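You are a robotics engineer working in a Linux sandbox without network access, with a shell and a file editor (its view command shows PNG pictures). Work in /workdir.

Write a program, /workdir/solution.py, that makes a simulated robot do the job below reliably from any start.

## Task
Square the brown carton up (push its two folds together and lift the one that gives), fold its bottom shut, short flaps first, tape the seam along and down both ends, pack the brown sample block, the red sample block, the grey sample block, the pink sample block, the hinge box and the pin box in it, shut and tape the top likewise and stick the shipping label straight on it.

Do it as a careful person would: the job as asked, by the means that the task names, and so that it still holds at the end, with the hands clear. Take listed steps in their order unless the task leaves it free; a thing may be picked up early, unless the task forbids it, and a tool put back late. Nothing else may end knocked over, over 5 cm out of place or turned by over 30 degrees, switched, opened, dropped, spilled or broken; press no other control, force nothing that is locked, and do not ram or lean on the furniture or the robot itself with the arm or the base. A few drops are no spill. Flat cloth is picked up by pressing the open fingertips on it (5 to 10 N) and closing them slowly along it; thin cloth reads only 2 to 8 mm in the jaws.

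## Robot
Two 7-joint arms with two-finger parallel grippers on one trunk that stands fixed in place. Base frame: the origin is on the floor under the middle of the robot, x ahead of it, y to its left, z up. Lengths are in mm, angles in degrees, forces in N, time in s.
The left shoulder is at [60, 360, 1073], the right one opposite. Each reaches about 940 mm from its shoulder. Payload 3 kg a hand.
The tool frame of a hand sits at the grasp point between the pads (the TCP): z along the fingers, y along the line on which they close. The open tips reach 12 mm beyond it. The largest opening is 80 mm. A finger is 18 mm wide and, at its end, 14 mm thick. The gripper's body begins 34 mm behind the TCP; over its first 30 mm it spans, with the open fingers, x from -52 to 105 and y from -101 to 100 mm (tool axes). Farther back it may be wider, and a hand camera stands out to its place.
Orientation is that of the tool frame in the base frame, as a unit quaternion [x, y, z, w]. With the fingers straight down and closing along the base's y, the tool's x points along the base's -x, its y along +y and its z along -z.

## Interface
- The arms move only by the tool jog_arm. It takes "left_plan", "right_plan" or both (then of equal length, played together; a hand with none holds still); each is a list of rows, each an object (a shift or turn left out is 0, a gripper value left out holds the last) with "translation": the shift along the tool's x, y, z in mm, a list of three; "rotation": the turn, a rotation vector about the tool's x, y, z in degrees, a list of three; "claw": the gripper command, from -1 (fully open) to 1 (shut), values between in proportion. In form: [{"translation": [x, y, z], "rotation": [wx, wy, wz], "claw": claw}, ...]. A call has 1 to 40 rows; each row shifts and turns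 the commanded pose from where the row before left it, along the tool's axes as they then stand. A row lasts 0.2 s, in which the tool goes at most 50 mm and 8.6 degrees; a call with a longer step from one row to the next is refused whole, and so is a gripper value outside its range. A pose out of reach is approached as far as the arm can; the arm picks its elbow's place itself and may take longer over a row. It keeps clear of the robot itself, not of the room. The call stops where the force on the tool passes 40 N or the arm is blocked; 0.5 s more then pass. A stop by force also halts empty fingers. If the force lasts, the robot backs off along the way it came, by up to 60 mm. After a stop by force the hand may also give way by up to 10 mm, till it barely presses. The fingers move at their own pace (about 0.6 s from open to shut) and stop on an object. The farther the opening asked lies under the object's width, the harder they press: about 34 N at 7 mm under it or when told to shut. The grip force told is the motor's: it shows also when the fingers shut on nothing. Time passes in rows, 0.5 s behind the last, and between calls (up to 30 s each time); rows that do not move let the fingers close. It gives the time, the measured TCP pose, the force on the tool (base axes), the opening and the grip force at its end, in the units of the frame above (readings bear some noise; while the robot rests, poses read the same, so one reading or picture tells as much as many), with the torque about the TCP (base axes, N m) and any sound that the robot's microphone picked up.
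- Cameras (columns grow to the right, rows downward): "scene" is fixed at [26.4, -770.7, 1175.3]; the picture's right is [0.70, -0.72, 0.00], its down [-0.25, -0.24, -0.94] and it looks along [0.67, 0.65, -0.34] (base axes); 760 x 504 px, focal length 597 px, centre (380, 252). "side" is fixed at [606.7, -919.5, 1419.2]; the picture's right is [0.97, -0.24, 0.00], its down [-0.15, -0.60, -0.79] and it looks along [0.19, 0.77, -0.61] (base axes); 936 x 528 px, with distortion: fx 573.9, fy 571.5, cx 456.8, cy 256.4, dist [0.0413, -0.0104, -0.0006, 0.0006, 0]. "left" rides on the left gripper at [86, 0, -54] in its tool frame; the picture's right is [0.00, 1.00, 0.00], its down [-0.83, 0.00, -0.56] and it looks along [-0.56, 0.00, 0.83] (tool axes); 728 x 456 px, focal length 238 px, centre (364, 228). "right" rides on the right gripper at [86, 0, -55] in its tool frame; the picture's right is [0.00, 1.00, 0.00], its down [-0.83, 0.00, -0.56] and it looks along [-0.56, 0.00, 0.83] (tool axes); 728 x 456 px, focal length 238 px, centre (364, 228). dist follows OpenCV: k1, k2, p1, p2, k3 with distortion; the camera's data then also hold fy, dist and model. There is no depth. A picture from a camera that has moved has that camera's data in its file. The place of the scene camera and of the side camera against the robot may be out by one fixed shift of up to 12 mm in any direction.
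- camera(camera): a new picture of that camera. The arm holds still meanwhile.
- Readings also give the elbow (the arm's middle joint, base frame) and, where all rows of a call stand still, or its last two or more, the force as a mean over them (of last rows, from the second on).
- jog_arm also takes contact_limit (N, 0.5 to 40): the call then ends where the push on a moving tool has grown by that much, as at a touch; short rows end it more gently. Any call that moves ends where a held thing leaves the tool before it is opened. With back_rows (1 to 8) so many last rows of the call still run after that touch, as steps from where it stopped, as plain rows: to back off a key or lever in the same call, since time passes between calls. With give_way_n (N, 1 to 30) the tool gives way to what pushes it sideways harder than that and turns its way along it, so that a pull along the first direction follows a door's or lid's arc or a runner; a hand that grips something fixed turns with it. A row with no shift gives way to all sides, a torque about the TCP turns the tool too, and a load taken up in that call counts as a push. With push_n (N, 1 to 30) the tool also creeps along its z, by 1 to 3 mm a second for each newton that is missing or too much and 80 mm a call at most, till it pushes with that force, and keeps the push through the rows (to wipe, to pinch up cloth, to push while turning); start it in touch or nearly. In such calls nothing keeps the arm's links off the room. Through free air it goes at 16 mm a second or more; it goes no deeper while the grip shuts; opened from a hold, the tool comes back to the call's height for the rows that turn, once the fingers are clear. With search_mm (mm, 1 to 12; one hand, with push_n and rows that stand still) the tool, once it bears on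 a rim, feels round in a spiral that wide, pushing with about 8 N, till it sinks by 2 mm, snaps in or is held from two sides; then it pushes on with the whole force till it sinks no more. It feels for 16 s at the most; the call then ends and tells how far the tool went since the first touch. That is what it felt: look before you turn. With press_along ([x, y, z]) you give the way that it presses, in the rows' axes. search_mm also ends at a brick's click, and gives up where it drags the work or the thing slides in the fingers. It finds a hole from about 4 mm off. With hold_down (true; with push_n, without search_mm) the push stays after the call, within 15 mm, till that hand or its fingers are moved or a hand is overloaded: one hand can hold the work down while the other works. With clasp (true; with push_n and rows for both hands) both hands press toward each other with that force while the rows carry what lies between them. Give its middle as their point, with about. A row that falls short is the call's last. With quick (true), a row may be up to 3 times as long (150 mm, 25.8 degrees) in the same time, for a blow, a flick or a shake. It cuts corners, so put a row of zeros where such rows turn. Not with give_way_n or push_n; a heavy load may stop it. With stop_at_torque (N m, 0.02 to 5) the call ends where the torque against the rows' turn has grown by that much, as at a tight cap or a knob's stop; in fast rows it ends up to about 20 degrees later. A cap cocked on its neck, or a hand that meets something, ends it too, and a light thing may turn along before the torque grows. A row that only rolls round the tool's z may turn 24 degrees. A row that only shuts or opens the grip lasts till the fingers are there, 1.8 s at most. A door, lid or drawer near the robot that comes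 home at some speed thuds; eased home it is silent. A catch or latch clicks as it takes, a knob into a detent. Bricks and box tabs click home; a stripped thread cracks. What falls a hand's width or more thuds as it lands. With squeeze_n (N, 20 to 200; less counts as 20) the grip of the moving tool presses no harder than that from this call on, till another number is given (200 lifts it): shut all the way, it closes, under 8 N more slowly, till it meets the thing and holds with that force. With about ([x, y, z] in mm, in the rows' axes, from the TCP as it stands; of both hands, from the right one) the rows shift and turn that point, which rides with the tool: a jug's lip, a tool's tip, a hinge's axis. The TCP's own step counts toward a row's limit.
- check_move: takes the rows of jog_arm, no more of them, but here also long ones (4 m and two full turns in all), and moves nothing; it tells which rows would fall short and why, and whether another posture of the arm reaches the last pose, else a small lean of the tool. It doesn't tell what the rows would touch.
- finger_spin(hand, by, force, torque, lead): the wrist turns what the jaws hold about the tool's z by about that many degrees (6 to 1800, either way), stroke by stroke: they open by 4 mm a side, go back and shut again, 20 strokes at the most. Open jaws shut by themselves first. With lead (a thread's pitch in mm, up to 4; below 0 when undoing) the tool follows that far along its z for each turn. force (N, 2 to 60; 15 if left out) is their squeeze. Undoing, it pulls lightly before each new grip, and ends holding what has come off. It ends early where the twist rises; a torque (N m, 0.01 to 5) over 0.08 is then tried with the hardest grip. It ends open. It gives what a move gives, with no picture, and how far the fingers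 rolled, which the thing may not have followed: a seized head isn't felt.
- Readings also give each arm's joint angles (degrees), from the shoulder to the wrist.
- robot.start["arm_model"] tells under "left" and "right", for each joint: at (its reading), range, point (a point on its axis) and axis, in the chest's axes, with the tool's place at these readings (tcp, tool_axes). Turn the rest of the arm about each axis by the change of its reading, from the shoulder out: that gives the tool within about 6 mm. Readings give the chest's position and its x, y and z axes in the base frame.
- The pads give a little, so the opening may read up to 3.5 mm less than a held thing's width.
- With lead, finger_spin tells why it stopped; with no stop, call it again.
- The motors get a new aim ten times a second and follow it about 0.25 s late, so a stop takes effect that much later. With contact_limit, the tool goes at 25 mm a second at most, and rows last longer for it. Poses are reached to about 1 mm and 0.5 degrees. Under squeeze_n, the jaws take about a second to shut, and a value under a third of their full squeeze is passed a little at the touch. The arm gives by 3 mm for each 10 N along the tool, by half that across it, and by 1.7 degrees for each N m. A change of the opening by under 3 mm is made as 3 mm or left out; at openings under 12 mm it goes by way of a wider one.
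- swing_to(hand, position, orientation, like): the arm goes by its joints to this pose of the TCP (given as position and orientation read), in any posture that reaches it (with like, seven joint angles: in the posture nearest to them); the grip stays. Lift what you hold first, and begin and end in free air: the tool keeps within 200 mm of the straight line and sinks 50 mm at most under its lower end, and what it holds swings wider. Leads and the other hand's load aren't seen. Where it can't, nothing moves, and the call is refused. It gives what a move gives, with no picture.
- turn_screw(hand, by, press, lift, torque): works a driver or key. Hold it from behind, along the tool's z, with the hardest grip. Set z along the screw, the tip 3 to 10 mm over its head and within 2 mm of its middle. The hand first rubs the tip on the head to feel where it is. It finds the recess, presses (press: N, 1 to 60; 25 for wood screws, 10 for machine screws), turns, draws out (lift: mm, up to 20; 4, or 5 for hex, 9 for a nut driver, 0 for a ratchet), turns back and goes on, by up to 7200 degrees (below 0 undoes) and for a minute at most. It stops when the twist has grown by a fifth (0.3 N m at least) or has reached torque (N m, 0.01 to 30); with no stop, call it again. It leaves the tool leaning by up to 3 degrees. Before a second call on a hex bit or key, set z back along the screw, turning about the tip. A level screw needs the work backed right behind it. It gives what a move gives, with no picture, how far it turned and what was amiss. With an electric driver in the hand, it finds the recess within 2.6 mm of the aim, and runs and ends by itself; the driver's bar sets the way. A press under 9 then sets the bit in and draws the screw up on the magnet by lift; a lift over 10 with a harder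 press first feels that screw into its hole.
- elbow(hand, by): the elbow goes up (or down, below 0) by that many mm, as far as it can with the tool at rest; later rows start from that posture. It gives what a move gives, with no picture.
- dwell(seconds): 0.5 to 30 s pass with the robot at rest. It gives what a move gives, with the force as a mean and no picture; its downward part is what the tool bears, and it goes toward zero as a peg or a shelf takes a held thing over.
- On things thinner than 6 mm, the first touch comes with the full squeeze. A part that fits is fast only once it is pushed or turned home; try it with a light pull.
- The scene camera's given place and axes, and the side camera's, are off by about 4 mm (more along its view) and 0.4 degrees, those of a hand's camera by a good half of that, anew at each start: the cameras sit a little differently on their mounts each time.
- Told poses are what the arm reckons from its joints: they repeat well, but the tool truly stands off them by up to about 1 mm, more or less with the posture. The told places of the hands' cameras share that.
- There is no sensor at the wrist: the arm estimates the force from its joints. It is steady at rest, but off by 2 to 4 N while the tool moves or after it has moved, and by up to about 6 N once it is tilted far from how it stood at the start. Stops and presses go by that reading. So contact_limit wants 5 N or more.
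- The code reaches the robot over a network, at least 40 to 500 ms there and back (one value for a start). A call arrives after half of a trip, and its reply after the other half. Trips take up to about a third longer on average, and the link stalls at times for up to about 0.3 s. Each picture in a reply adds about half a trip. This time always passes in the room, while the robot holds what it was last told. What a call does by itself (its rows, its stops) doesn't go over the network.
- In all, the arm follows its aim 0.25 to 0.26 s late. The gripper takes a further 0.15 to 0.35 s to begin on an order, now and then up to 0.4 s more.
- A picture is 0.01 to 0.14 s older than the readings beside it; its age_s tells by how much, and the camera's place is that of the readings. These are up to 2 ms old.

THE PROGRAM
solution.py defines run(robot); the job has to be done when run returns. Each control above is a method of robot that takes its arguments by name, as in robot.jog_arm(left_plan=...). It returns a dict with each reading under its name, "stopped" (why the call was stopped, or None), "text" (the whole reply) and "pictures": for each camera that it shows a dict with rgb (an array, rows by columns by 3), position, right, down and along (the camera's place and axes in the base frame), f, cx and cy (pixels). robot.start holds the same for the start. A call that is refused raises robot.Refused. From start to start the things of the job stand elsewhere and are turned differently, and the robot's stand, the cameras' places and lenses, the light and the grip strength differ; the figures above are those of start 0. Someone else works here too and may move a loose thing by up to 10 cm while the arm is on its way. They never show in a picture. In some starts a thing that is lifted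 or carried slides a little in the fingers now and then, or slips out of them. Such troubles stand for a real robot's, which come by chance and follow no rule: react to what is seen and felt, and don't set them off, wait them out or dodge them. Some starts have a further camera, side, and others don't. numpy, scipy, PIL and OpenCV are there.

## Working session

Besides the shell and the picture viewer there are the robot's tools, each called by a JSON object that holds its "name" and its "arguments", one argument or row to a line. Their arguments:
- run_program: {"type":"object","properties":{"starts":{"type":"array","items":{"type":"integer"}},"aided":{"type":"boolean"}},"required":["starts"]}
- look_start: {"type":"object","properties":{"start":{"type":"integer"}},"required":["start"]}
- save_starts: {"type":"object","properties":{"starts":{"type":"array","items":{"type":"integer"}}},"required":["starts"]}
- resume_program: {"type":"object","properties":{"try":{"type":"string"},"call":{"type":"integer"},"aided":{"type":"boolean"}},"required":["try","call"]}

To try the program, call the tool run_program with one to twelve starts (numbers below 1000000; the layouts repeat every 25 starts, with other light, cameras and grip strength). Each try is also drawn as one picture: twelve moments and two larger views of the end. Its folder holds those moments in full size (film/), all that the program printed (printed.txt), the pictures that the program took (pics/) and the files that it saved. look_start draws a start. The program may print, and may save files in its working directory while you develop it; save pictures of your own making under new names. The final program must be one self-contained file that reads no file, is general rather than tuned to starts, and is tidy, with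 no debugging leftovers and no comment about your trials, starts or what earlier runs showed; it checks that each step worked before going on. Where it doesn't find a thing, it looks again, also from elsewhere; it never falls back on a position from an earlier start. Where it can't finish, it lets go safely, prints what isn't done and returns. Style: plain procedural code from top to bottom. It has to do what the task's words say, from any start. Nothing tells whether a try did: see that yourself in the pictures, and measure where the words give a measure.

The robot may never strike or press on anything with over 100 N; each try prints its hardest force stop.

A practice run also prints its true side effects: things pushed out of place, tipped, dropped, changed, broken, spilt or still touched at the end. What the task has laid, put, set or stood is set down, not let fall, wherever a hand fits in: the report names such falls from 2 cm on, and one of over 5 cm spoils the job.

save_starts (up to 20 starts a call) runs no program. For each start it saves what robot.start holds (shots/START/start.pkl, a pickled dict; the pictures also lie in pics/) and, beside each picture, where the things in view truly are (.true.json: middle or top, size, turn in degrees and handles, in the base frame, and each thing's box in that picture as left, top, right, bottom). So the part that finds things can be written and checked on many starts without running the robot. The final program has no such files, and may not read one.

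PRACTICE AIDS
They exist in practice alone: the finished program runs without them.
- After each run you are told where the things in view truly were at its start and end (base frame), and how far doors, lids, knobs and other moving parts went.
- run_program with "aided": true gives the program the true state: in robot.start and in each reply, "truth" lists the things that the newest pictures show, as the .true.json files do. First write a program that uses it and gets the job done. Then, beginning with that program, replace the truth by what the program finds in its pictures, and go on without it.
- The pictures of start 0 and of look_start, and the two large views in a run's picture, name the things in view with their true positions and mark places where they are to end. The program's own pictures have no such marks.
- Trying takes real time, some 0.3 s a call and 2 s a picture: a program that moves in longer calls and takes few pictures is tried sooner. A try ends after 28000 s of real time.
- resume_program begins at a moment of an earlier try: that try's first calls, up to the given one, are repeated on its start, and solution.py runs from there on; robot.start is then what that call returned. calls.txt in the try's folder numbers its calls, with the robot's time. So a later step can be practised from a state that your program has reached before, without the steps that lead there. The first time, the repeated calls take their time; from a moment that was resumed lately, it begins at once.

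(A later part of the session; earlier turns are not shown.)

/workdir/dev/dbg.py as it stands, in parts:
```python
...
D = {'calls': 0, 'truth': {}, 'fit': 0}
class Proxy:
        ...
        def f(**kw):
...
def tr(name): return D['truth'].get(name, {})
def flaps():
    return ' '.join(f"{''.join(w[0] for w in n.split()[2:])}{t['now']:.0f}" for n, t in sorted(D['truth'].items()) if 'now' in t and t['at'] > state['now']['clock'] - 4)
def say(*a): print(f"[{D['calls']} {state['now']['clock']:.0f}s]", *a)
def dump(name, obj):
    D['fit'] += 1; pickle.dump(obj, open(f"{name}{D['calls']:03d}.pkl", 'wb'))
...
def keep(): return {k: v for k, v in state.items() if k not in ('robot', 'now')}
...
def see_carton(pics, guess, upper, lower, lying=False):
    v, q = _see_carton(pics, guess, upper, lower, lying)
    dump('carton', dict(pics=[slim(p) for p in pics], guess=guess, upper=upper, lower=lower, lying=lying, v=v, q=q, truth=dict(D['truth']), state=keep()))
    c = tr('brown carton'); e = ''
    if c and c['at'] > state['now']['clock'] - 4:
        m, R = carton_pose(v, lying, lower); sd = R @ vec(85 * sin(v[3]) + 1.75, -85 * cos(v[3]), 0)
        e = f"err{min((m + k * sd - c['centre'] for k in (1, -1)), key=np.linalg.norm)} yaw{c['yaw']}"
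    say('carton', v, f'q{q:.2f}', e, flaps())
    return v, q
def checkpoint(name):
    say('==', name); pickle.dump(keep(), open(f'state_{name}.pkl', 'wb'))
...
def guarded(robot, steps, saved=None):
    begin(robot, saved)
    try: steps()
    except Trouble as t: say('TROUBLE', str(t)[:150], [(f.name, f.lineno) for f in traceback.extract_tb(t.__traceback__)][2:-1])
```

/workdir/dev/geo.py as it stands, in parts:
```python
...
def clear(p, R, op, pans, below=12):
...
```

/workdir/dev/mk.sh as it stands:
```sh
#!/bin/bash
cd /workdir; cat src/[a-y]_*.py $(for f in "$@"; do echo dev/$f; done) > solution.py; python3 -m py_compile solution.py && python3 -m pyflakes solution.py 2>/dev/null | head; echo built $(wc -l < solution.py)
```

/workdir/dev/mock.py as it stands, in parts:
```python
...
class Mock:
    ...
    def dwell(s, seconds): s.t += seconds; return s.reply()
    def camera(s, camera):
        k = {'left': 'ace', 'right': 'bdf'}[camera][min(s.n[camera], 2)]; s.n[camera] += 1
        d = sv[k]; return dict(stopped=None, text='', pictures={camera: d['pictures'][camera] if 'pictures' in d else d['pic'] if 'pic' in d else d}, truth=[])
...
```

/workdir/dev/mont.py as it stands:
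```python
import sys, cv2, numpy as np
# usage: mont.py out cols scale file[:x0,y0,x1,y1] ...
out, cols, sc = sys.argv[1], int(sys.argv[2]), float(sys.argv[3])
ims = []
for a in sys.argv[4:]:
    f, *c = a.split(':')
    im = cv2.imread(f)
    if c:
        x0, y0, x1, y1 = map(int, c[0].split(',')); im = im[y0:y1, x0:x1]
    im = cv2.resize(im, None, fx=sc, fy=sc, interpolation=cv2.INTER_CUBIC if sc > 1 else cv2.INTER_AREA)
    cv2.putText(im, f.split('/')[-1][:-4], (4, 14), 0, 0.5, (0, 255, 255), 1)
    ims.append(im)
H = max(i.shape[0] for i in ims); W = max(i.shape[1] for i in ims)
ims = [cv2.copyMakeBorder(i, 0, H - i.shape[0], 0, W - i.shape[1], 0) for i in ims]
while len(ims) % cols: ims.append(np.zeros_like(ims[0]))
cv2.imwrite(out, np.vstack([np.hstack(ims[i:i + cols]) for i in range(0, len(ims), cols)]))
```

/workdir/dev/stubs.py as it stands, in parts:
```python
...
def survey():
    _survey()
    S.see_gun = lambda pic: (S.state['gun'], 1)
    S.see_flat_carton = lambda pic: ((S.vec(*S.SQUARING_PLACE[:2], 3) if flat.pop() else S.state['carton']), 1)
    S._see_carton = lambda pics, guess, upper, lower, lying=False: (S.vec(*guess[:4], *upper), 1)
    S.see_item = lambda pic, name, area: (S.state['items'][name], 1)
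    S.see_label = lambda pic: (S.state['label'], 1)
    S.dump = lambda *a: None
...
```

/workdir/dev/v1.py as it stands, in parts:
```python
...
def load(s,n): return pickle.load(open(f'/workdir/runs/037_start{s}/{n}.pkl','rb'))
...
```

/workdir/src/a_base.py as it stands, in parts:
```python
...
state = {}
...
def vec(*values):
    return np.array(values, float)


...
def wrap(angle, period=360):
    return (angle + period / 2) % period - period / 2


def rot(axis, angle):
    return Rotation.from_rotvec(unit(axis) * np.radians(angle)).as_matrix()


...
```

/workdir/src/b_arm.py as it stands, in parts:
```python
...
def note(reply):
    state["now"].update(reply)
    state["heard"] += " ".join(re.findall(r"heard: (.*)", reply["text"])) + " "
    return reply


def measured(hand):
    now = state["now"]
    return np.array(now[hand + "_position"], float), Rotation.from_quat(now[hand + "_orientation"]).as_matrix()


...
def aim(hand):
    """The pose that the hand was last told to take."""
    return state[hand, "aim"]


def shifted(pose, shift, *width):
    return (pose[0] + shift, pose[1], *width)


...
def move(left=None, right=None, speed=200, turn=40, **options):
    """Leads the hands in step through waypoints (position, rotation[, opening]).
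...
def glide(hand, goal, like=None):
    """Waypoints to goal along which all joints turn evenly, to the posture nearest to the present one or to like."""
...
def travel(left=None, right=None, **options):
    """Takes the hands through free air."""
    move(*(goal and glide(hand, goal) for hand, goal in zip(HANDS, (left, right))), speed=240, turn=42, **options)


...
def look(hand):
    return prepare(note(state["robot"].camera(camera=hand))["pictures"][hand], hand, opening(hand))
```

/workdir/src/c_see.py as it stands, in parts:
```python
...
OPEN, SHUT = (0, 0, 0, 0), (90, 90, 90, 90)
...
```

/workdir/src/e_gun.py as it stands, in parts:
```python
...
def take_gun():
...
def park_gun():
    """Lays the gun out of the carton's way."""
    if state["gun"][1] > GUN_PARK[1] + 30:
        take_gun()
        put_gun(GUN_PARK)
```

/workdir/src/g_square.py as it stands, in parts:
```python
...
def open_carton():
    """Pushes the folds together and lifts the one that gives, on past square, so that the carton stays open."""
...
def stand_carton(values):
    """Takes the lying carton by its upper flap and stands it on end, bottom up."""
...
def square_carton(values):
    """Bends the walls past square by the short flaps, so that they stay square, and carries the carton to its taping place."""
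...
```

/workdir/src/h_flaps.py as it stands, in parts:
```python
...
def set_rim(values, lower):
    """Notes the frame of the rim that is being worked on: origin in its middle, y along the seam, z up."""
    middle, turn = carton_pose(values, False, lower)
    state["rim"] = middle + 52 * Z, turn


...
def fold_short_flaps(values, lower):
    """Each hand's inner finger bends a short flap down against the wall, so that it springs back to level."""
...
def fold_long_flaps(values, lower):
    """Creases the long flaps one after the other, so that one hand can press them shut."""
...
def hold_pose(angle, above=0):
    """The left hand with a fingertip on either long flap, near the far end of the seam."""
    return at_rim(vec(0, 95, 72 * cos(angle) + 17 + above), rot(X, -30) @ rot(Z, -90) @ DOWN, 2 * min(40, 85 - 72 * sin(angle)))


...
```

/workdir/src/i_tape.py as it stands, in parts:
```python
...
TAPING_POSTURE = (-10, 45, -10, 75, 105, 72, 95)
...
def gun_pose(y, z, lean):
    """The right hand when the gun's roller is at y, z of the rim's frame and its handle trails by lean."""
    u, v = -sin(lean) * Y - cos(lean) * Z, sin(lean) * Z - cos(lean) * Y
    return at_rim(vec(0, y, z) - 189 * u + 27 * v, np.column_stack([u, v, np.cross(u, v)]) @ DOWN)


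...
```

View /workdir/tmp/m.png

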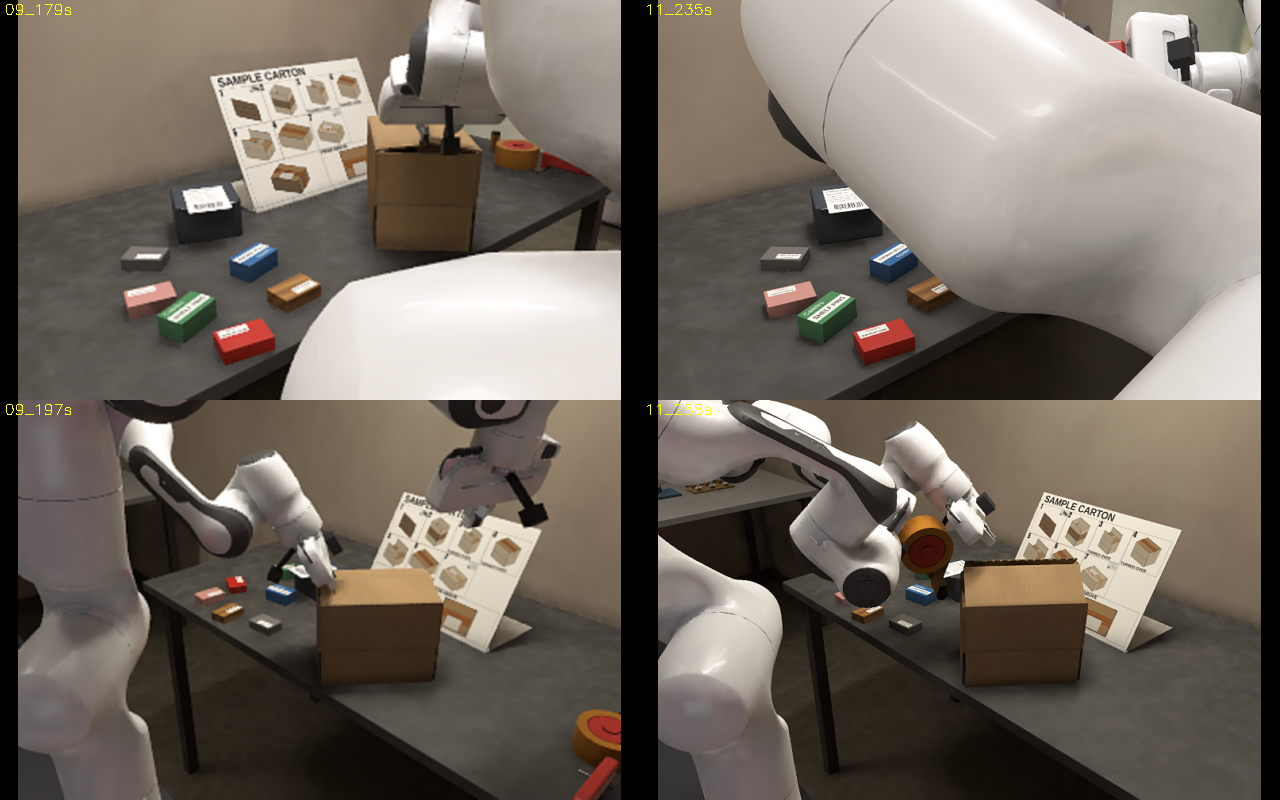

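```bash
cd /workdir && ls runs/042_start5/*.pkl | tr '\n' ' '; sed -n 92,97p runs/042_start5/calls.txt | cut -c1-150; cat >> dev/dbg.py <<'EOF'
def peek(tag, cam='scene'):
    state['robot'].camera(camera=cam); n = state['now']; c = tr('brown carton inside'); g = tr('red tape gun'); p, R = measured('right')
    say(tag, c.get('centre'), c.get('yaw'), flaps(), 'gun', R.T @ (np.array(g['centre']) - p) if g and g['at'] > n['clock'] - 1 else None, 'offR', p - aim('right')[0], 'FR', n['right_ft_force'], 'FL', n['left_ft_force'], 'o', n['right_opening'], state['heard'].split()); state['heard'] = ''
def resumed(robot, steps, path):
    d = pickle.load(open('/workdir/runs/' + path, 'rb')); d = d.get('state', d)
    state.clear(); state.update(d); state.update(robot=Proxy(robot), now=dict(robot.start), heard='')
    if 'clock' not in state['now']: note(state['robot'].dwell(seconds=0.5))
    try: steps()
    except Trouble as t: say('TROUBLE', str(t)[:150], [(f.name, f.lineno) for f in traceback.extract_tb(t.__traceback__)][2:-1])
EOF
cat > dev/x1.py <<'EOF'

def steps():
    peek('start')
    for z in (-72, -66, -60, -55, -45, -30):
        move(right=[gun_pose(-150, z if z > -72 else 0, -38), gun_pose(-145, z, -38)], speed=70)
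        move(right=[gun_pose(-131, z, -38)] * 2, speed=25)
        heard = state['heard']; peek(z)
        move(right=gun_pose(-131, z + 5, -38), speed=25); heard += state['heard']; peek('+5')
        if 'rip' in heard: break
        move(right=gun_pose(-145, z + 5, -38), speed=25)
def run(robot): resumed(robot, steps, '042_start5/gun_swung094.pkl')
EOF
dev/mk.sh dbg.py x1.py
```

```text
runs/042_start5/carton043.pkl runs/042_start5/carton056.pkl runs/042_start5/carton067.pkl runs/042_start5/carton074.pkl runs/042_start5/carton081.pkl runs/042_start5/gun_edge105.pkl runs/042_start5/gun_mid100.pkl runs/042_start5/gun_pressed097.pkl runs/042_start5/gun_swung094.pkl runs/042_start5/gun_taken091.pkl runs/042_start5/state_long.pkl runs/042_start5/state_short.pkl runs/042_start5/state_squared.pkl 92 191.9 s jog_arm
93 200.3 s jog_arm
94 200.4 s camera
95 203.3 s jog_arm
96 204.7 s jog_arm
97 204.8 s camera
built 940
```

{"name": "resume_program", "arguments": {
  "try": "042_start5",
  "call": 93,
  "aided": true
}}

```text
start 5: the program ran to its end; ended at 231 s after 37 calls; force stops 0; side effects: sp carton back bottom is still touched; sp carton front bottom is still touched; sp gun is still touched; picture: runs/043_start5/film.png
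truly, at the start (base frame, mm): brown carton middle [737.0, -156.0, 742.0], turned -99.0 degrees; sample block middle [624.0, 94.0, 751.0], turned -86.0 degrees; brown carton inside top [693.0, -149.0, 828.0], turned -99.0 degrees; sample block middle [572.0, 218.0, 751.0], turned 78.0 degrees; sample block middle [877.0, 221.0, 751.0], turned -134.0 degrees; sample block middle [748.0, 270.0, 751.0], turned 76.0 degrees; hinge box middle [737.0, 92.0, 756.0], turned 106.0 degrees; pin box middle [665.0, 251.0, 756.0], turned -68.0 degrees; shipping label middle [907.0, 81.0, 815.0], turned -111.0 degrees; brown carton back bottom flap middle [618.0, -310.0, 752.0], turned to 0.0 degrees (shut 90.0, open 0.0); brown carton front bottom flap middle [644.0, -142.0, 742.0], turned to 0.0 degrees (shut 90.0, open 0.0); brown carton left bottom flap middle [653.0, -108.0, 749.0], turned to 0.0 degrees (shut 90.0, open 0.0); brown carton back wall middle [711.0, -324.0, 752.0], turned to 178.0 degrees (shut 90.0, open 0.0); brown carton right bottom flap middle [617.0, -345.0, 745.0], turned to -0.0 degrees (shut 90.0, open 0.0); brown carton left wall middle [742.0, -121.0, 749.0], turned to 2.0 degrees (shut 90.0, open 0.0); brown carton right wall middle [706.0, -359.0, 745.0], turned to 2.0 degrees (shut 90.0, open 0.0)
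truly, at the end (base frame, mm): brown carton middle [629.0, -317.0, 876.0], turned -41.0 degrees; sample block middle [624.0, 94.0, 751.0], turned -86.0 degrees; brown carton inside top [687.0, -252.0, 921.0], turned -41.0 degrees; sample block middle [572.0, 218.0, 751.0], turned 78.0 degrees; sample block middle [877.0, 221.0, 751.0], turned -134.0 degrees; sample block middle [748.0, 270.0, 751.0], turned 76.0 degrees; hinge box middle [737.0, 92.0, 756.0], turned 106.0 degrees; pin box middle [665.0, 251.0, 756.0], turned -68.0 degrees; shipping label middle [907.0, 81.0, 815.0], turned -111.0 degrees; brown carton left bottom flap middle [629.0, -203.0, 922.0], turned to 91.3 degrees (shut 90.0, open 0.0); brown carton left wall middle [598.0, -173.0, 876.0], turned to 87.7 degrees (shut 90.0, open 0.0); red tape gun middle [873.0, -439.0, 983.0], turned 136.0 degrees; brown carton front bottom flap middle [658.0, -284.0, 927.0], turned to 90.3 degrees (shut 90.0, open 0.0); brown carton back bottom flap middle [720.0, -223.0, 927.0], turned to 90.3 degrees (shut 90.0, open 0.0); brown carton back wall middle [749.0, -191.0, 876.0], turned to 92.3 degrees (shut 90.0, open 0.0); brown carton left top flap middle [597.0, -173.0, 787.0], turned to -0.2 degrees (shut 90.0, open 0.0)
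truly, parts that move: brown carton back bottom flap turns from 90 (shut) to 0 (open) degrees: 0 at the start, -2.7 to 90.3 on the way, 90.3 at the end; brown carton front bottom flap turns from 90 (shut) to 0 (open) degrees: 0 at the start, 0 to 90.3 on the way, 90.3 at the end; brown carton left bottom flap turns from 90 (shut) to 0 (open) degrees: 0 at the start, -0.2 to 172 on the way, 91.3 at the end; brown carton back wall turns from 90 (shut) to 0 (open) degrees: 178 at the start, 87.3 to 178 on the way, 92.3 at the end; brown carton right bottom flap turns from 90 (shut) to 0 (open) degrees: -0 at the start, -0 to 172 on the way, 91 at the end; brown carton left wall turns from 90 (shut) to 0 (open) degrees: 2 at the start, 2 to 92.7 on the way, 87.7 at the end; brown carton right wall turns from 90 (shut) to 0 (open) degrees: 2 at the start, 2 to 92.7 on the way, 87.7 at the end; brown carton right top flap turns from 90 (shut) to 0 (open) degrees: -0 at the start, -0 to 0.5 on the way, 0.5 at the end
[1 200s] start None -41.0 bbf90 bw92 fbf90 lbf91 ltf-0 lw88 gun [-48.7  17.9  -2.1] offR [-1.7  0.1  1. ] FR [5.3, -0.4, -3.3] FL [0.2, -0.9, 12.3] o 22.0 []
[4 205s] -72 None -41.0 bbf90 bw92 fbf90 lbf91 ltf-0 lw88 gun [-48.9  19.4  -2.5] offR [-1.  -4.3  1.7] FR [11.9, -7.4, -2.8] FL [-2.7, 1.7, 13.3] o 22.4 []
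[6 206s] +5 None -41.0 bbf90 bw92 fbf90 lbf91 ltf-0 lw88 gun [-48.4  19.8  -2.6] offR [-1.3 -2.8  0.5] FR [10.4, -6.4, -3.9] FL [-2.3, 1.2, 13.1] o 22.6 []
[10 210s] -66 None -41.0 bbf90 bw92 fbf90 lbf91 ltf-0 lw88 gun [-49.1  19.6  -1.7] offR [-1.5 -3.9  1. ] FR [11.0, -5.8, -2.3] FL [-2.6, 1.6, 13.5] o 22.5 []
[12 211s] +5 None -41.0 bbf90 bw92 fbf90 lbf91 ltf-0 lw88 gun [-49.2  20.   -1.7] offR [-1.6 -3.8  1.3] FR [9.6, -7.0, -3.0] FL [-2.7, 1.7, 13.4] o 22.6 []
[16 214s] -60 None -41.0 bbf90 bw92 fbf90 lbf91 ltf-0 lw88 gun [-49.7  20.   -2. ] offR [-1.3 -3.8  1.7] FR [10.9, -6.2, -2.2] FL [-2.7, 1.6, 13.3] o 22.6 []
[18 216s] +5 None -41.0 bbf90 bw92 fbf90 lbf91 ltf-0 lw88 gun [-50.2  20.9  -1.7] offR [-1.7 -3.7  0.6] FR [10.0, -5.2, -4.0] FL [-2.6, 1.4, 13.2] o 22.6 []
[22 219s] -55 None -41.0 bbf90 bw92 fbf90 lbf91 ltf-0 lw88 gun [-50.4  19.9  -1.5] offR [-1.3 -3.3  1.3] FR [11.1, -5.5, -2.4] FL [-2.8, 1.5, 13.3] o 22.6 []
[24 220s] +5 None -41.0 bbf90 bw92 fbf90 lbf91 ltf-0 lw88 gun [-50.3  20.3  -1.6] offR [-1.4 -3.1  0.4] FR [9.5, -5.5, -4.3] FL [-3.1, 1.8, 13.5] o 22.8 []
[28 224s] -45 None -41.0 bbf90 bw92 fbf90 lbf91 ltf-0 lw88 gun [-51.3  21.   -1.3] offR [-1.8 -3.2  2.6] FR [11.4, -7.0, -2.0] FL [-2.7, 1.7, 13.1] o 22.8 []
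[30 225s] +5 None -41.0 bbf90 bw92 fbf90 lbf91 ltf-0 lw88 gun [-51.7  20.3  -0.9] offR [-1.4 -3.1  1.5] FR [10.2, -6.7, -2.8] FL [-2.6, 1.2, 12.9] o 22.8 []
[34 229s] -30 None -41.0 bbf90 bw92 fbf90 lbf91 ltf-0 lw88 gun [-52.5  20.7  -1.3] offR [-1.1 -2.9  1.4] FR [10.2, -5.5, -2.5] FL [-3.0, 1.9, 13.4] o 22.8 []
[36 230s] +5 None -41.0 bbf90 bw92 fbf90 lbf91 ltf-0 lw88 gun [-51.5  20.6  -1.5] offR [-1.1 -2.5  0.5] FR [10.9, -5.3, -3.2] FL [-2.9, 1.3, 12.7] o 22.8 []
```

```bash
cd /workdir && python3 - <<'EOF'
s=open('dev/dbg.py').read()
s=s.replace("""c = tr('brown carton inside'); g =""","""c = tr('brown carton'); g =""").replace("say(tag, c.get('centre'), c.get('yaw'), flaps(),","say(tag, 'box', box_in_rim(), flaps(),")
s+='''def true_box():
    c = tr('brown carton'); R = rot(Z, c['yaw'] + 90); m = np.array(c['centre'])
    return min((m + k * 86.75 * R[:, 0] for k in (1, -1)), key=lambda q: np.linalg.norm((q - state['rim'][0])[:2])), wrap(c['yaw'] + 90, 180)
def box_in_rim():
    m, yaw = true_box(); o, R = state['rim']
    return vec(*(R.T @ (m - o))[:2], wrap(yaw - np.degrees(np.arctan2(R[1, 0], R[0, 0])), 180))
'''
open('dev/dbg.py','w').write(s)
EOF
cat > dev/x1.py <<'EOF'

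def steps():
    set_rim(state['v'], OPEN); peek('start')
    travel(left=hold_pose(45, 60)); peek('over')
    for a in (45, 55, 65, 75, 85, 90):
        move(left=hold_pose(a), speed=50); peek(a)
    move(left=hold_pose(90, -10), speed=25); peek('held')
    m, yaw = true_box(); state['rim'] = (vec(*m[:2], 929), rot(Z, yaw))
    take_gun(); move(right=shifted(aim("right"), 120 * Z))
    move(right=glide("right", gun_pose(-175, 60, -30), like=TAPING_POSTURE), speed=150, turn=30); dump('swung', keep())
    for z in (-72, -66, -55):
        move(right=[gun_pose(-150, z if z > -72 else 0, -38), gun_pose(-145, z, -38)], speed=70)
        move(right=[gun_pose(-131, z, -38)] * 2, speed=25)
        move(right=gun_pose(-131, z + 5, -38), speed=25); heard = state['heard']; peek(z)
        if 'rip' in heard: break
        move(right=gun_pose(-145, z + 5, -38), speed=25)
def run(robot): resumed(robot, steps, '042_start5/state_long.pkl')
EOF
dev/mk.sh dbg.py x1.py
```

```text
built 952
```

{"name": "resume_program", "arguments": {
  "try": "042_start5",
  "call": 81,
  "aided": true
}}

```text
start 5: the program ran to its end; ended at 222 s after 40 calls; force stops 0; side effects: sp carton back bottom is still touched; sp carton front bottom is still touched; sp gun is still touched; picture: runs/044_start5/film.png
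truly, at the start (base frame, mm): brown carton middle [737.0, -156.0, 742.0], turned -99.0 degrees; sample block middle [624.0, 94.0, 751.0], turned -86.0 degrees; brown carton inside top [693.0, -149.0, 828.0], turned -99.0 degrees; sample block middle [572.0, 218.0, 751.0], turned 78.0 degrees; sample block middle [877.0, 221.0, 751.0], turned -134.0 degrees; sample block middle [748.0, 270.0, 751.0], turned 76.0 degrees; hinge box middle [737.0, 92.0, 756.0], turned 106.0 degrees; pin box middle [665.0, 251.0, 756.0], turned -68.0 degrees; shipping label middle [907.0, 81.0, 815.0], turned -111.0 degrees; brown carton back bottom flap middle [618.0, -310.0, 752.0], turned to 0.0 degrees (shut 90.0, open 0.0); brown carton front bottom flap middle [644.0, -142.0, 742.0], turned to 0.0 degrees (shut 90.0, open 0.0); brown carton left bottom flap middle [653.0, -108.0, 749.0], turned to 0.0 degrees (shut 90.0, open 0.0); brown carton back wall middle [711.0, -324.0, 752.0], turned to 178.0 degrees (shut 90.0, open 0.0); brown carton right bottom flap middle [617.0, -345.0, 745.0], turned to -0.0 degrees (shut 90.0, open 0.0); brown carton left wall middle [742.0, -121.0, 749.0], turned to 2.0 degrees (shut 90.0, open 0.0); brown carton right wall middle [706.0, -359.0, 745.0], turned to 2.0 degrees (shut 90.0, open 0.0)
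truly, at the end (base frame, mm): brown carton middle [630.0, -317.0, 876.0], turned -42.0 degrees; sample block middle [624.0, 94.0, 751.0], turned -86.0 degrees; brown carton inside top [688.0, -253.0, 921.0], turned -42.0 degrees; sample block middle [572.0, 218.0, 751.0], turned 78.0 degrees; sample block middle [877.0, 221.0, 751.0], turned -134.0 degrees; sample block middle [748.0, 270.0, 751.0], turned 76.0 degrees; hinge box middle [737.0, 92.0, 756.0], turned 106.0 degrees; pin box middle [665.0, 251.0, 756.0], turned -68.0 degrees; shipping label middle [907.0, 81.0, 815.0], turned -111.0 degrees; brown carton left bottom flap middle [631.0, -202.0, 922.0], turned to 91.3 degrees (shut 90.0, open 0.0); brown carton left wall middle [600.0, -172.0, 876.0], turned to 88.4 degrees (shut 90.0, open 0.0); red tape gun middle [884.0, -430.0, 960.0], turned 137.0 degrees; brown carton front bottom flap middle [659.0, -285.0, 930.0], turned to 85.9 degrees (shut 90.0, open 0.0); brown carton back bottom flap middle [721.0, -223.0, 929.0], turned to 87.4 degrees (shut 90.0, open 0.0); brown carton back wall middle [750.0, -191.0, 876.0], turned to 91.6 degrees (shut 90.0, open 0.0); brown carton left top flap middle [599.0, -172.0, 786.0], turned to -0.2 degrees (shut 90.0, open 0.0)
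truly, parts that move: brown carton back bottom flap turns from 90 (shut) to 0 (open) degrees: 0 at the start, -2.7 to 87.4 on the way, 87.4 at the end; brown carton front bottom flap turns from 90 (shut) to 0 (open) degrees: 0 at the start, 0 to 85.9 on the way, 85.9 at the end; brown carton left bottom flap turns from 90 (shut) to 0 (open) degrees: 0 at the start, -0.2 to 172 on the way, 91.3 at the end; brown carton back wall turns from 90 (shut) to 0 (open) degrees: 178 at the start, 87.3 to 178 on the way, 91.6 at the end; brown carton right bottom flap turns from 90 (shut) to 0 (open) degrees: -0 at the start, -0 to 172 on the way, 91 at the end; brown carton left wall turns from 90 (shut) to 0 (open) degrees: 2 at the start, 2 to 92.7 on the way, 88.4 at the end; brown carton right wall turns from 90 (shut) to 0 (open) degrees: 2 at the start, 2 to 92.7 on the way, 87.7 at the end; brown carton right top flap turns from 90 (shut) to 0 (open) degrees: -0 at the start, -0 to 0.5 on the way, 0.5 at the end
[1 173s] start box [-1.2  0.7  1.5] bbf35 bw92 fbf42 lbf91 lw88 rbf91 rw88 gun None offR [-2.4  1.3  0.4] FR [1.1, 1.1, 1.2] FL [-1.4, -1.3, -2.3] o 0.0 []
[3 175s] over box [-1.2  0.7  1.5] bbf35 bw92 fbf42 lbf91 ltf-0 lw88 rbf91 rw88 gun None offR [-2.5  1.3  0.6] FR [0.1, 1.0, 1.1] FL [-1.0, -1.0, 2.0] o 0.0 []
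[5 177s] 45 box [12.3  0.6  1.5] bbf54 bw92 fbf42 lbf91 ltf-0 lw88 rbf91 gun None offR [-2.5  1.2  0.6] FR [-0.1, 1.0, 1.1] FL [0.2, -0.5, 4.3] o 0.0 []
[7 179s] 55 box [15.3  1.8  0.5] bbf58 bw92 fbf46 lbf91 ltf-0 lw88 rbf91 gun None offR [-2.5  1.2  0.5] FR [0.4, 0.9, 1.2] FL [0.1, -2.7, 4.2] o 0.0 []
[9 181s] 65 box [18.1  0.1 -0.5] bbf66 bw92 fbf56 lbf91 ltf-0 lw88 rbf91 gun None offR [-2.6  1.2  0.6] FR [0.5, 0.8, 1.2] FL [-0.6, -1.1, 6.0] o 0.0 []
[11 182s] 75 box [19.5 -0.  -0.5] bbf73 bw92 fbf64 lbf91 ltf-0 lw88 rbf91 gun None offR [-2.7  1.2  0.6] FR [0.4, 0.4, 1.1] FL [-3.4, -0.3, 8.4] o 0.0 []
[13 183s] 85 box [16.7  0.2 -0.5] bbf80 bw92 fbf75 lbf91 ltf-0 lw88 rbf91 gun None offR [-2.7  1.2  0.6] FR [0.6, 0.5, 1.2] FL [1.1, -2.3, 11.1] o 0.0 []
[15 184s] 90 box [15.3  0.2 -0.5] bbf84 bw92 fbf80 lbf91 ltf-0 lw88 rbf91 gun None offR [-2.7  1.3  0.7] FR [0.5, 0.4, 1.1] FL [-2.7, 0.6, 12.6] o 0.0 []
[17 185s] held box [15.3  0.2 -0.5] bbf86 bw92 fbf84 lbf91 ltf-0 lw88 rbf91 gun None offR [-2.9  1.5  0.9] FR [0.8, 0.4, 1.0] FL [-5.2, 2.5, 21.4] o 0.0 []
[29 211s] -72 box [-0.7 -0.7  0. ] bbf87 bw92 fbf85 lbf91 ltf-0 lw88 gun [-48.2  20.1  -0.4] offR [-0.5 -4.2  0.5] FR [9.6, -5.8, -3.1] FL [-5.0, 1.6, 19.3] o 22.5 []
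[34 216s] -66 box [-0.7 -0.7  0. ] bbf87 bw92 fbf85 lbf91 ltf-0 lw88 gun [-48.3  20.   -1. ] offR [-0.8 -4.  -0.5] FR [10.3, -5.8, -3.2] FL [-5.0, 1.7, 19.8] o 22.8 []
[39 221s] -55 box [-0.7 -0.7  0. ] bbf87 bw92 fbf86 lbf91 ltf-0 lw88 gun [-49.1  20.1  -1.3] offR [-0.4 -3.9  0.3] FR [10.2, -5.6, -3.9] FL [-2.6, 0.2, 19.4] o 22.6 []
```

```bash
cd /workdir && cat > dev/x1.py <<'EOF'

def pk(tag):
    state['robot'].camera(camera='scene'); n = state['now']; T = lambda k: tr('brown carton ' + k).get('now')
    say(tag, box_in_rim(), 'far', T('back bottom flap'), 'near', T('front bottom flap'), 'sh', T('left bottom flap'), 'w', T('left wall'), T('back wall'), 'z%.1f' % n['left_position'][2], n['left_ft_force'], n['left_opening'])
def steps():
    set_rim(state['v'], OPEN)
    travel(left=hold_pose(33, 40)); move(left=hold_pose(33), speed=50); pk(33)
    move(left=[hold_pose(a) for a in (38, 45, 55, 65, 75, 85, 90)], speed=50); pk(90)
    for k in range(3):
        move(left=hold_pose(90, -10), speed=25); pk('held')
        move(left=hold_pose(90, -18), speed=25); pk('hard')
        move(left=hold_pose(90, -10), speed=25); pk('held')
        if k < 2:
            move(left=[hold_pose(a) for a in (90, 85, 75, 65)], speed=50); pk(65)
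            move(left=[hold_pose(a) for a in (75, 85, 90)], speed=50)
    dump('pic', look('left')['rgb'])
    m, yaw = true_box(); state['rim'] = (vec(*m[:2], 929), rot(Z, yaw))
    take_gun(); move(right=shifted(aim("right"), 120 * Z))
    move(right=glide("right", gun_pose(-175, 60, -30), like=TAPING_POSTURE), speed=150, turn=30); dump('swung', keep())
    for z in (-72, -66, -55):
        move(right=[gun_pose(-150, z if z > -72 else 0, -38), gun_pose(-145, z, -38)], speed=70)
        move(right=[gun_pose(-131, z, -38)] * 2, speed=25)
        move(right=gun_pose(-131, z + 5, -38), speed=25); heard = state['heard']; peek(z)
        if 'rip' in heard: break
        move(right=gun_pose(-145, z + 5, -38), speed=25)
def run(robot): resumed(robot, steps, '042_start5/state_long.pkl')
EOF
dev/mk.sh dbg.py x1.py
```

```text
built 961
```

{"name": "resume_program", "arguments": {
  "try": "042_start5",
  "call": 81,
  "aided": true
}}

```text
start 5: the program ran to its end; ended at 233 s after 53 calls; force stops 0; side effects: sp carton back bottom is still touched; sp carton front bottom is still touched; sp gun is still touched; picture: runs/045_start5/film.png
truly, at the start (base frame, mm): brown carton middle [737.0, -156.0, 742.0], turned -99.0 degrees; sample block middle [624.0, 94.0, 751.0], turned -86.0 degrees; brown carton inside top [693.0, -149.0, 828.0], turned -99.0 degrees; sample block middle [572.0, 218.0, 751.0], turned 78.0 degrees; sample block middle [877.0, 221.0, 751.0], turned -134.0 degrees; sample block middle [748.0, 270.0, 751.0], turned 76.0 degrees; hinge box middle [737.0, 92.0, 756.0], turned 106.0 degrees; pin box middle [665.0, 251.0, 756.0], turned -68.0 degrees; shipping label middle [907.0, 81.0, 815.0], turned -111.0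 degrees; brown carton back bottom flap middle [618.0, -310.0, 752.0], turned to 0.0 degrees (shut 90.0, open 0.0); brown carton front bottom flap middle [644.0, -142.0, 742.0], turned to 0.0 degrees (shut 90.0, open 0.0); brown carton left bottom flap middle [653.0, -108.0, 749.0], turned to 0.0 degrees (shut 90.0, open 0.0); brown carton back wall middle [711.0, -324.0, 752.0], turned to 178.0 degrees (shut 90.0, open 0.0); brown carton right bottom flap middle [617.0, -345.0, 745.0], turned to -0.0 degrees (shut 90.0, open 0.0); brown carton left wall middle [742.0, -121.0, 749.0], turned to 2.0 degrees (shut 90.0, open 0.0); brown carton right wall middle [706.0, -359.0, 745.0], turned to 2.0 degrees (shut 90.0, open 0.0)
truly, at the end (base frame, mm): brown carton middle [618.0, -338.0, 876.0], turned -38.0 degrees; sample block middle [624.0, 94.0, 751.0], turned -86.0 degrees; brown carton inside top [671.0, -269.0, 921.0], turned -38.0 degrees; sample block middle [572.0, 218.0, 751.0], turned 78.0 degrees; sample block middle [877.0, 221.0, 751.0], turned -134.0 degrees; sample block middle [748.0, 270.0, 751.0], turned 76.0 degrees; hinge box middle [737.0, 92.0, 756.0], turned 106.0 degrees; pin box middle [665.0, 251.0, 756.0], turned -68.0 degrees; shipping label middle [907.0, 81.0, 815.0], turned -111.0 degrees; brown carton left bottom flap middle [611.0, -224.0, 922.0], turned to 91.4 degrees (shut 90.0, open 0.0); brown carton left wall middle [578.0, -196.0, 876.0], turned to 87.7 degrees (shut 90.0, open 0.0); red tape gun middle [879.0, -434.0, 961.0], turned 141.0 degrees; brown carton back bottom flap middle [703.0, -239.0, 927.0], turned to 90.3 degrees (shut 90.0, open 0.0); brown carton front bottom flap middle [644.0, -304.0, 927.0], turned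 to 90.3 degrees (shut 90.0, open 0.0); brown carton back wall middle [730.0, -205.0, 876.0], turned to 92.3 degrees (shut 90.0, open 0.0); brown carton left top flap middle [578.0, -196.0, 787.0], turned to -0.2 degrees (shut 90.0, open 0.0)
truly, parts that move: brown carton back bottom flap turns from 90 (shut) to 0 (open) degrees: 0 at the start, 0 to 90.3 on the way, 90.3 at the end; brown carton front bottom flap turns from 90 (shut) to 0 (open) degrees: 0 at the start, 0 to 90.3 on the way, 90.3 at the end; brown carton left bottom flap turns from 90 (shut) to 0 (open) degrees: 0 at the start, 0 to 91.4 on the way, 91.4 at the end; brown carton back wall turns from 90 (shut) to 0 (open) degrees: 178 at the start, 92.2 to 178 on the way, 92.3 at the end; brown carton right bottom flap turns from 90 (shut) to 0 (open) degrees: -0 at the start, -0 to 91.2 on the way, 91.1 at the end; brown carton left wall turns from 90 (shut) to 0 (open) degrees: 2 at the start, 2 to 87.8 on the way, 87.7 at the end; brown carton right wall turns from 90 (shut) to 0 (open) degrees: 2 at the start, 2 to 87.7 on the way, 87.7 at the end; brown carton left top flap turns from 90 (shut) to 0 (open) degrees: -0.3 at the start, -0.3 to -0.2 on the way, -0.2 at the end
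[3 177s] 33 [-1.9  0.1  1.5] far 35.6 near 41.5 sh 91.4 w 87.7 92.3 z1005.0 [-0.5, 0.5, 0.9] 80.0
[5 179s] 90 [-9.9 -0.1  2.5] far 84.6 near 86.3 sh 91.4 w 87.8 92.2 z949.4 [1.1, -3.5, 7.2] 25.7
[7 181s] held [-9.1  0.6  2.5] far 90.3 near 90.3 sh 91.4 w 87.8 92.2 z943.4 [1.5, -1.8, 13.2] 25.7
[9 182s] hard [-9.1  0.6  2.5] far 90.3 near 90.3 sh 91.4 w 87.8 92.2 z943.2 [-1.5, -0.4, 24.3] 25.7
[11 183s] held [-9.1  0.6  2.5] far 90.3 near 90.3 sh 91.4 w 87.8 92.2 z943.4 [0.9, -3.1, 13.3] 25.7
[13 185s] 65 [-10.    1.5   3.5] far 59.0 near 68.2 sh 91.4 w 87.7 92.3 z975.6 [-1.1, -1.9, -0.1] 39.6
[16 188s] held [-8.5  1.4  3.5] far 90.3 near 90.3 sh 91.4 w 87.7 92.3 z943.4 [-1.1, 1.5, 11.8] 26.3
[18 189s] hard [-8.5  1.4  3.5] far 90.3 near 90.3 sh 91.4 w 87.7 92.3 z943.2 [-4.1, 3.3, 24.1] 26.3
[20 190s] held [-8.5  1.4  3.5] far 90.3 near 90.3 sh 91.4 w 87.7 92.3 z943.4 [-2.3, 0.9, 13.0] 26.3
[22 192s] 65 [-10.    1.5   3.5] far 58.2 near 68.0 sh 91.4 w 87.7 92.3 z976.1 [-0.5, -1.3, 0.0] 39.9
[25 195s] held [-9.3  0.7  3.5] far 90.3 near 90.3 sh 91.4 w 87.7 92.3 z943.6 [-1.8, 0.4, 16.4] 27.2
[27 196s] hard [-9.3  0.7  3.5] far 90.3 near 90.3 sh 91.4 w 87.7 92.3 z943.4 [-3.9, 2.8, 27.5] 27.2
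[29 198s] held [-9.3  0.7  3.5] far 90.3 near 90.3 sh 91.4 w 87.7 92.3 z943.6 [-1.6, 0.0, 16.3] 27.2
[42 223s] -72 box [0. 0. 0.] bbf90 bw92 fbf90 lbf91 ltf-0 lw88 gun [-47.   19.3  -0.9] offR [-1.2 -3.6  0.1] FR [10.0, -5.4, -2.7] FL [-2.2, 0.6, 16.6] o 22.6 []
[47 227s] -66 box [0. 0. 0.] bbf90 bw92 fbf90 lbf91 ltf-0 lw88 gun [-48.1  19.5  -0.6] offR [-1.  -4.1  1.1] FR [11.9, -5.4, -2.1] FL [-2.2, 0.7, 16.5] o 22.6 []
[52 232s] -55 box [0. 0. 0.] bbf90 bw92 fbf90 lbf91 ltf-0 lw88 gun [-48.5  20.6  -0.2] offR [-1.6 -4.   0.1] FR [10.8, -4.5, -2.7] FL [-2.4, 1.0, 16.6] o 22.8 []
```

```bash
cd /workdir && ls runs/045_start5/pics | tail -4; python3 dev/mont.py tmp/m.png 2 1.0 $(ls runs/045_start5/pics/*scene.png | tail -1) $(ls runs/045_start5/pics/*right.png | tail -1) runs/042_start5/pics/012_right.png $(ls runs/036_start2/pics/*side.png | sed -n 4p)
```

```text
154_scene.json
154_scene.png
159_scene.json
159_scene.png
```

View /workdir/tmp/m.png

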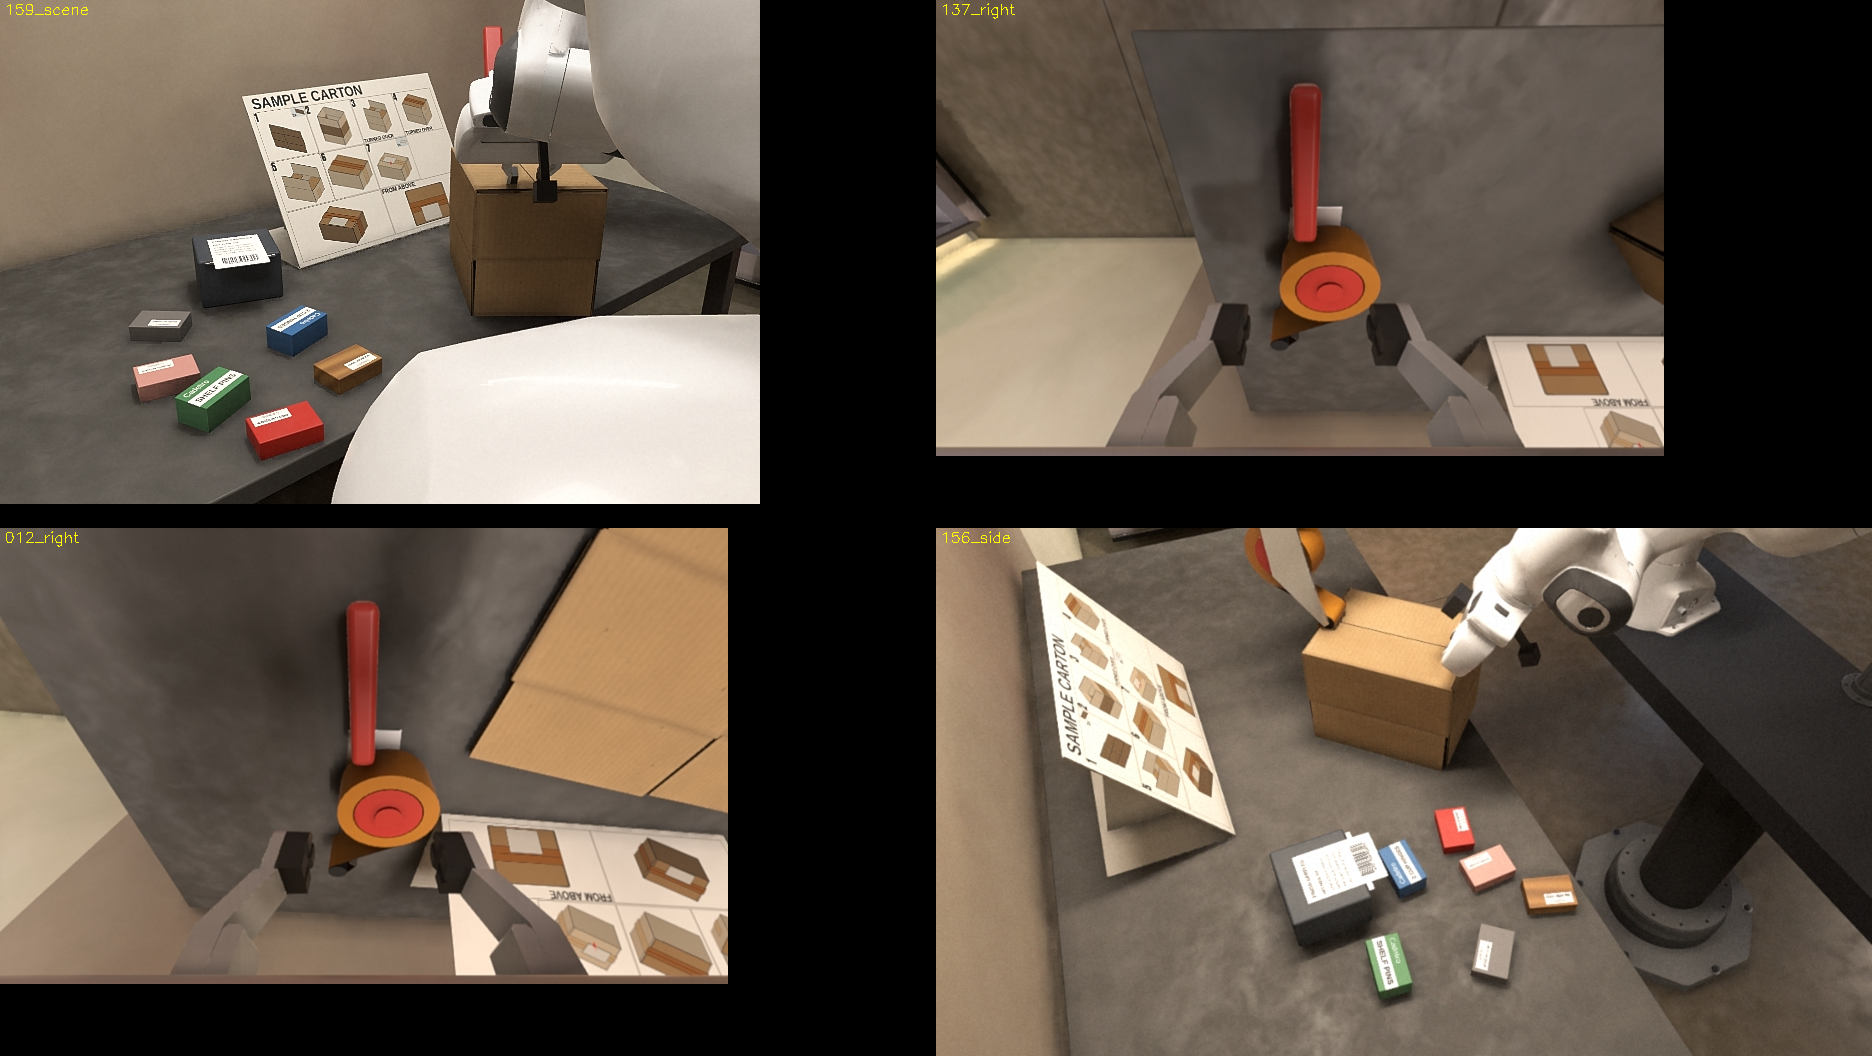

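```bash
cd /workdir && cat > dev/x1.py <<'EOF'

def steps():
    survey(); park_gun()
    v = square_carton(stand_carton(open_carton()))
    v = fold_long_flaps(fold_short_flaps(v, OPEN), OPEN); state['v'] = v; checkpoint('long')
    set_rim(state['v'], OPEN)
    travel(left=hold_pose(33, 40))
    move(left=[hold_pose(a) for a in (33, 38, 45, 55, 65, 75, 85, 90)], speed=50)
    move(left=hold_pose(90, -12), speed=25); peek('held')
    m, yaw = true_box(); state['rim'] = (vec(*m[:2], 929), rot(Z, yaw))
    take_gun(); move(right=shifted(aim("right"), 120 * Z))
    move(right=glide("right", gun_pose(-175, 60, -30), like=TAPING_POSTURE), speed=150, turn=30); dump('swung', keep())
    move(right=[gun_pose(-150, 0, -38), gun_pose(-145, -55, -38)], speed=70)
    for s in (-134, -131, -127, -123):
        move(right=[gun_pose(s, -55, -38)] * 2, speed=25)
        heard = state['heard']; peek(s)
        if 'rip' in heard: break
    move(right=[gun_pose(*step) for step in ((-131, -3, -38), (-129, 4, -32), (-124, 7, -20), (-118, 8, -5))], speed=30, turn=15); peek('edge')
    move(right=gun_pose(-40, 7, 5), speed=40); peek('mid')
def run(robot): guarded(robot, steps)
EOF
python3 - <<'EOF'
s=open('/workdir/dev/dbg.py').read()
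s=s.replace("    say('carton', v, f'q{q:.2f}', e, flaps())","    if not D.get('quiet'): say('carton', v, f'q{q:.2f}', e, flaps())")
open('/workdir/dev/dbg.py','w').write(s)
EOF
sed -i 's/^def steps():/D["quiet"] = 1\ndef steps():/' dev/x1.py; dev/mk.sh dbg.py x1.py
```

```text
built 956
```

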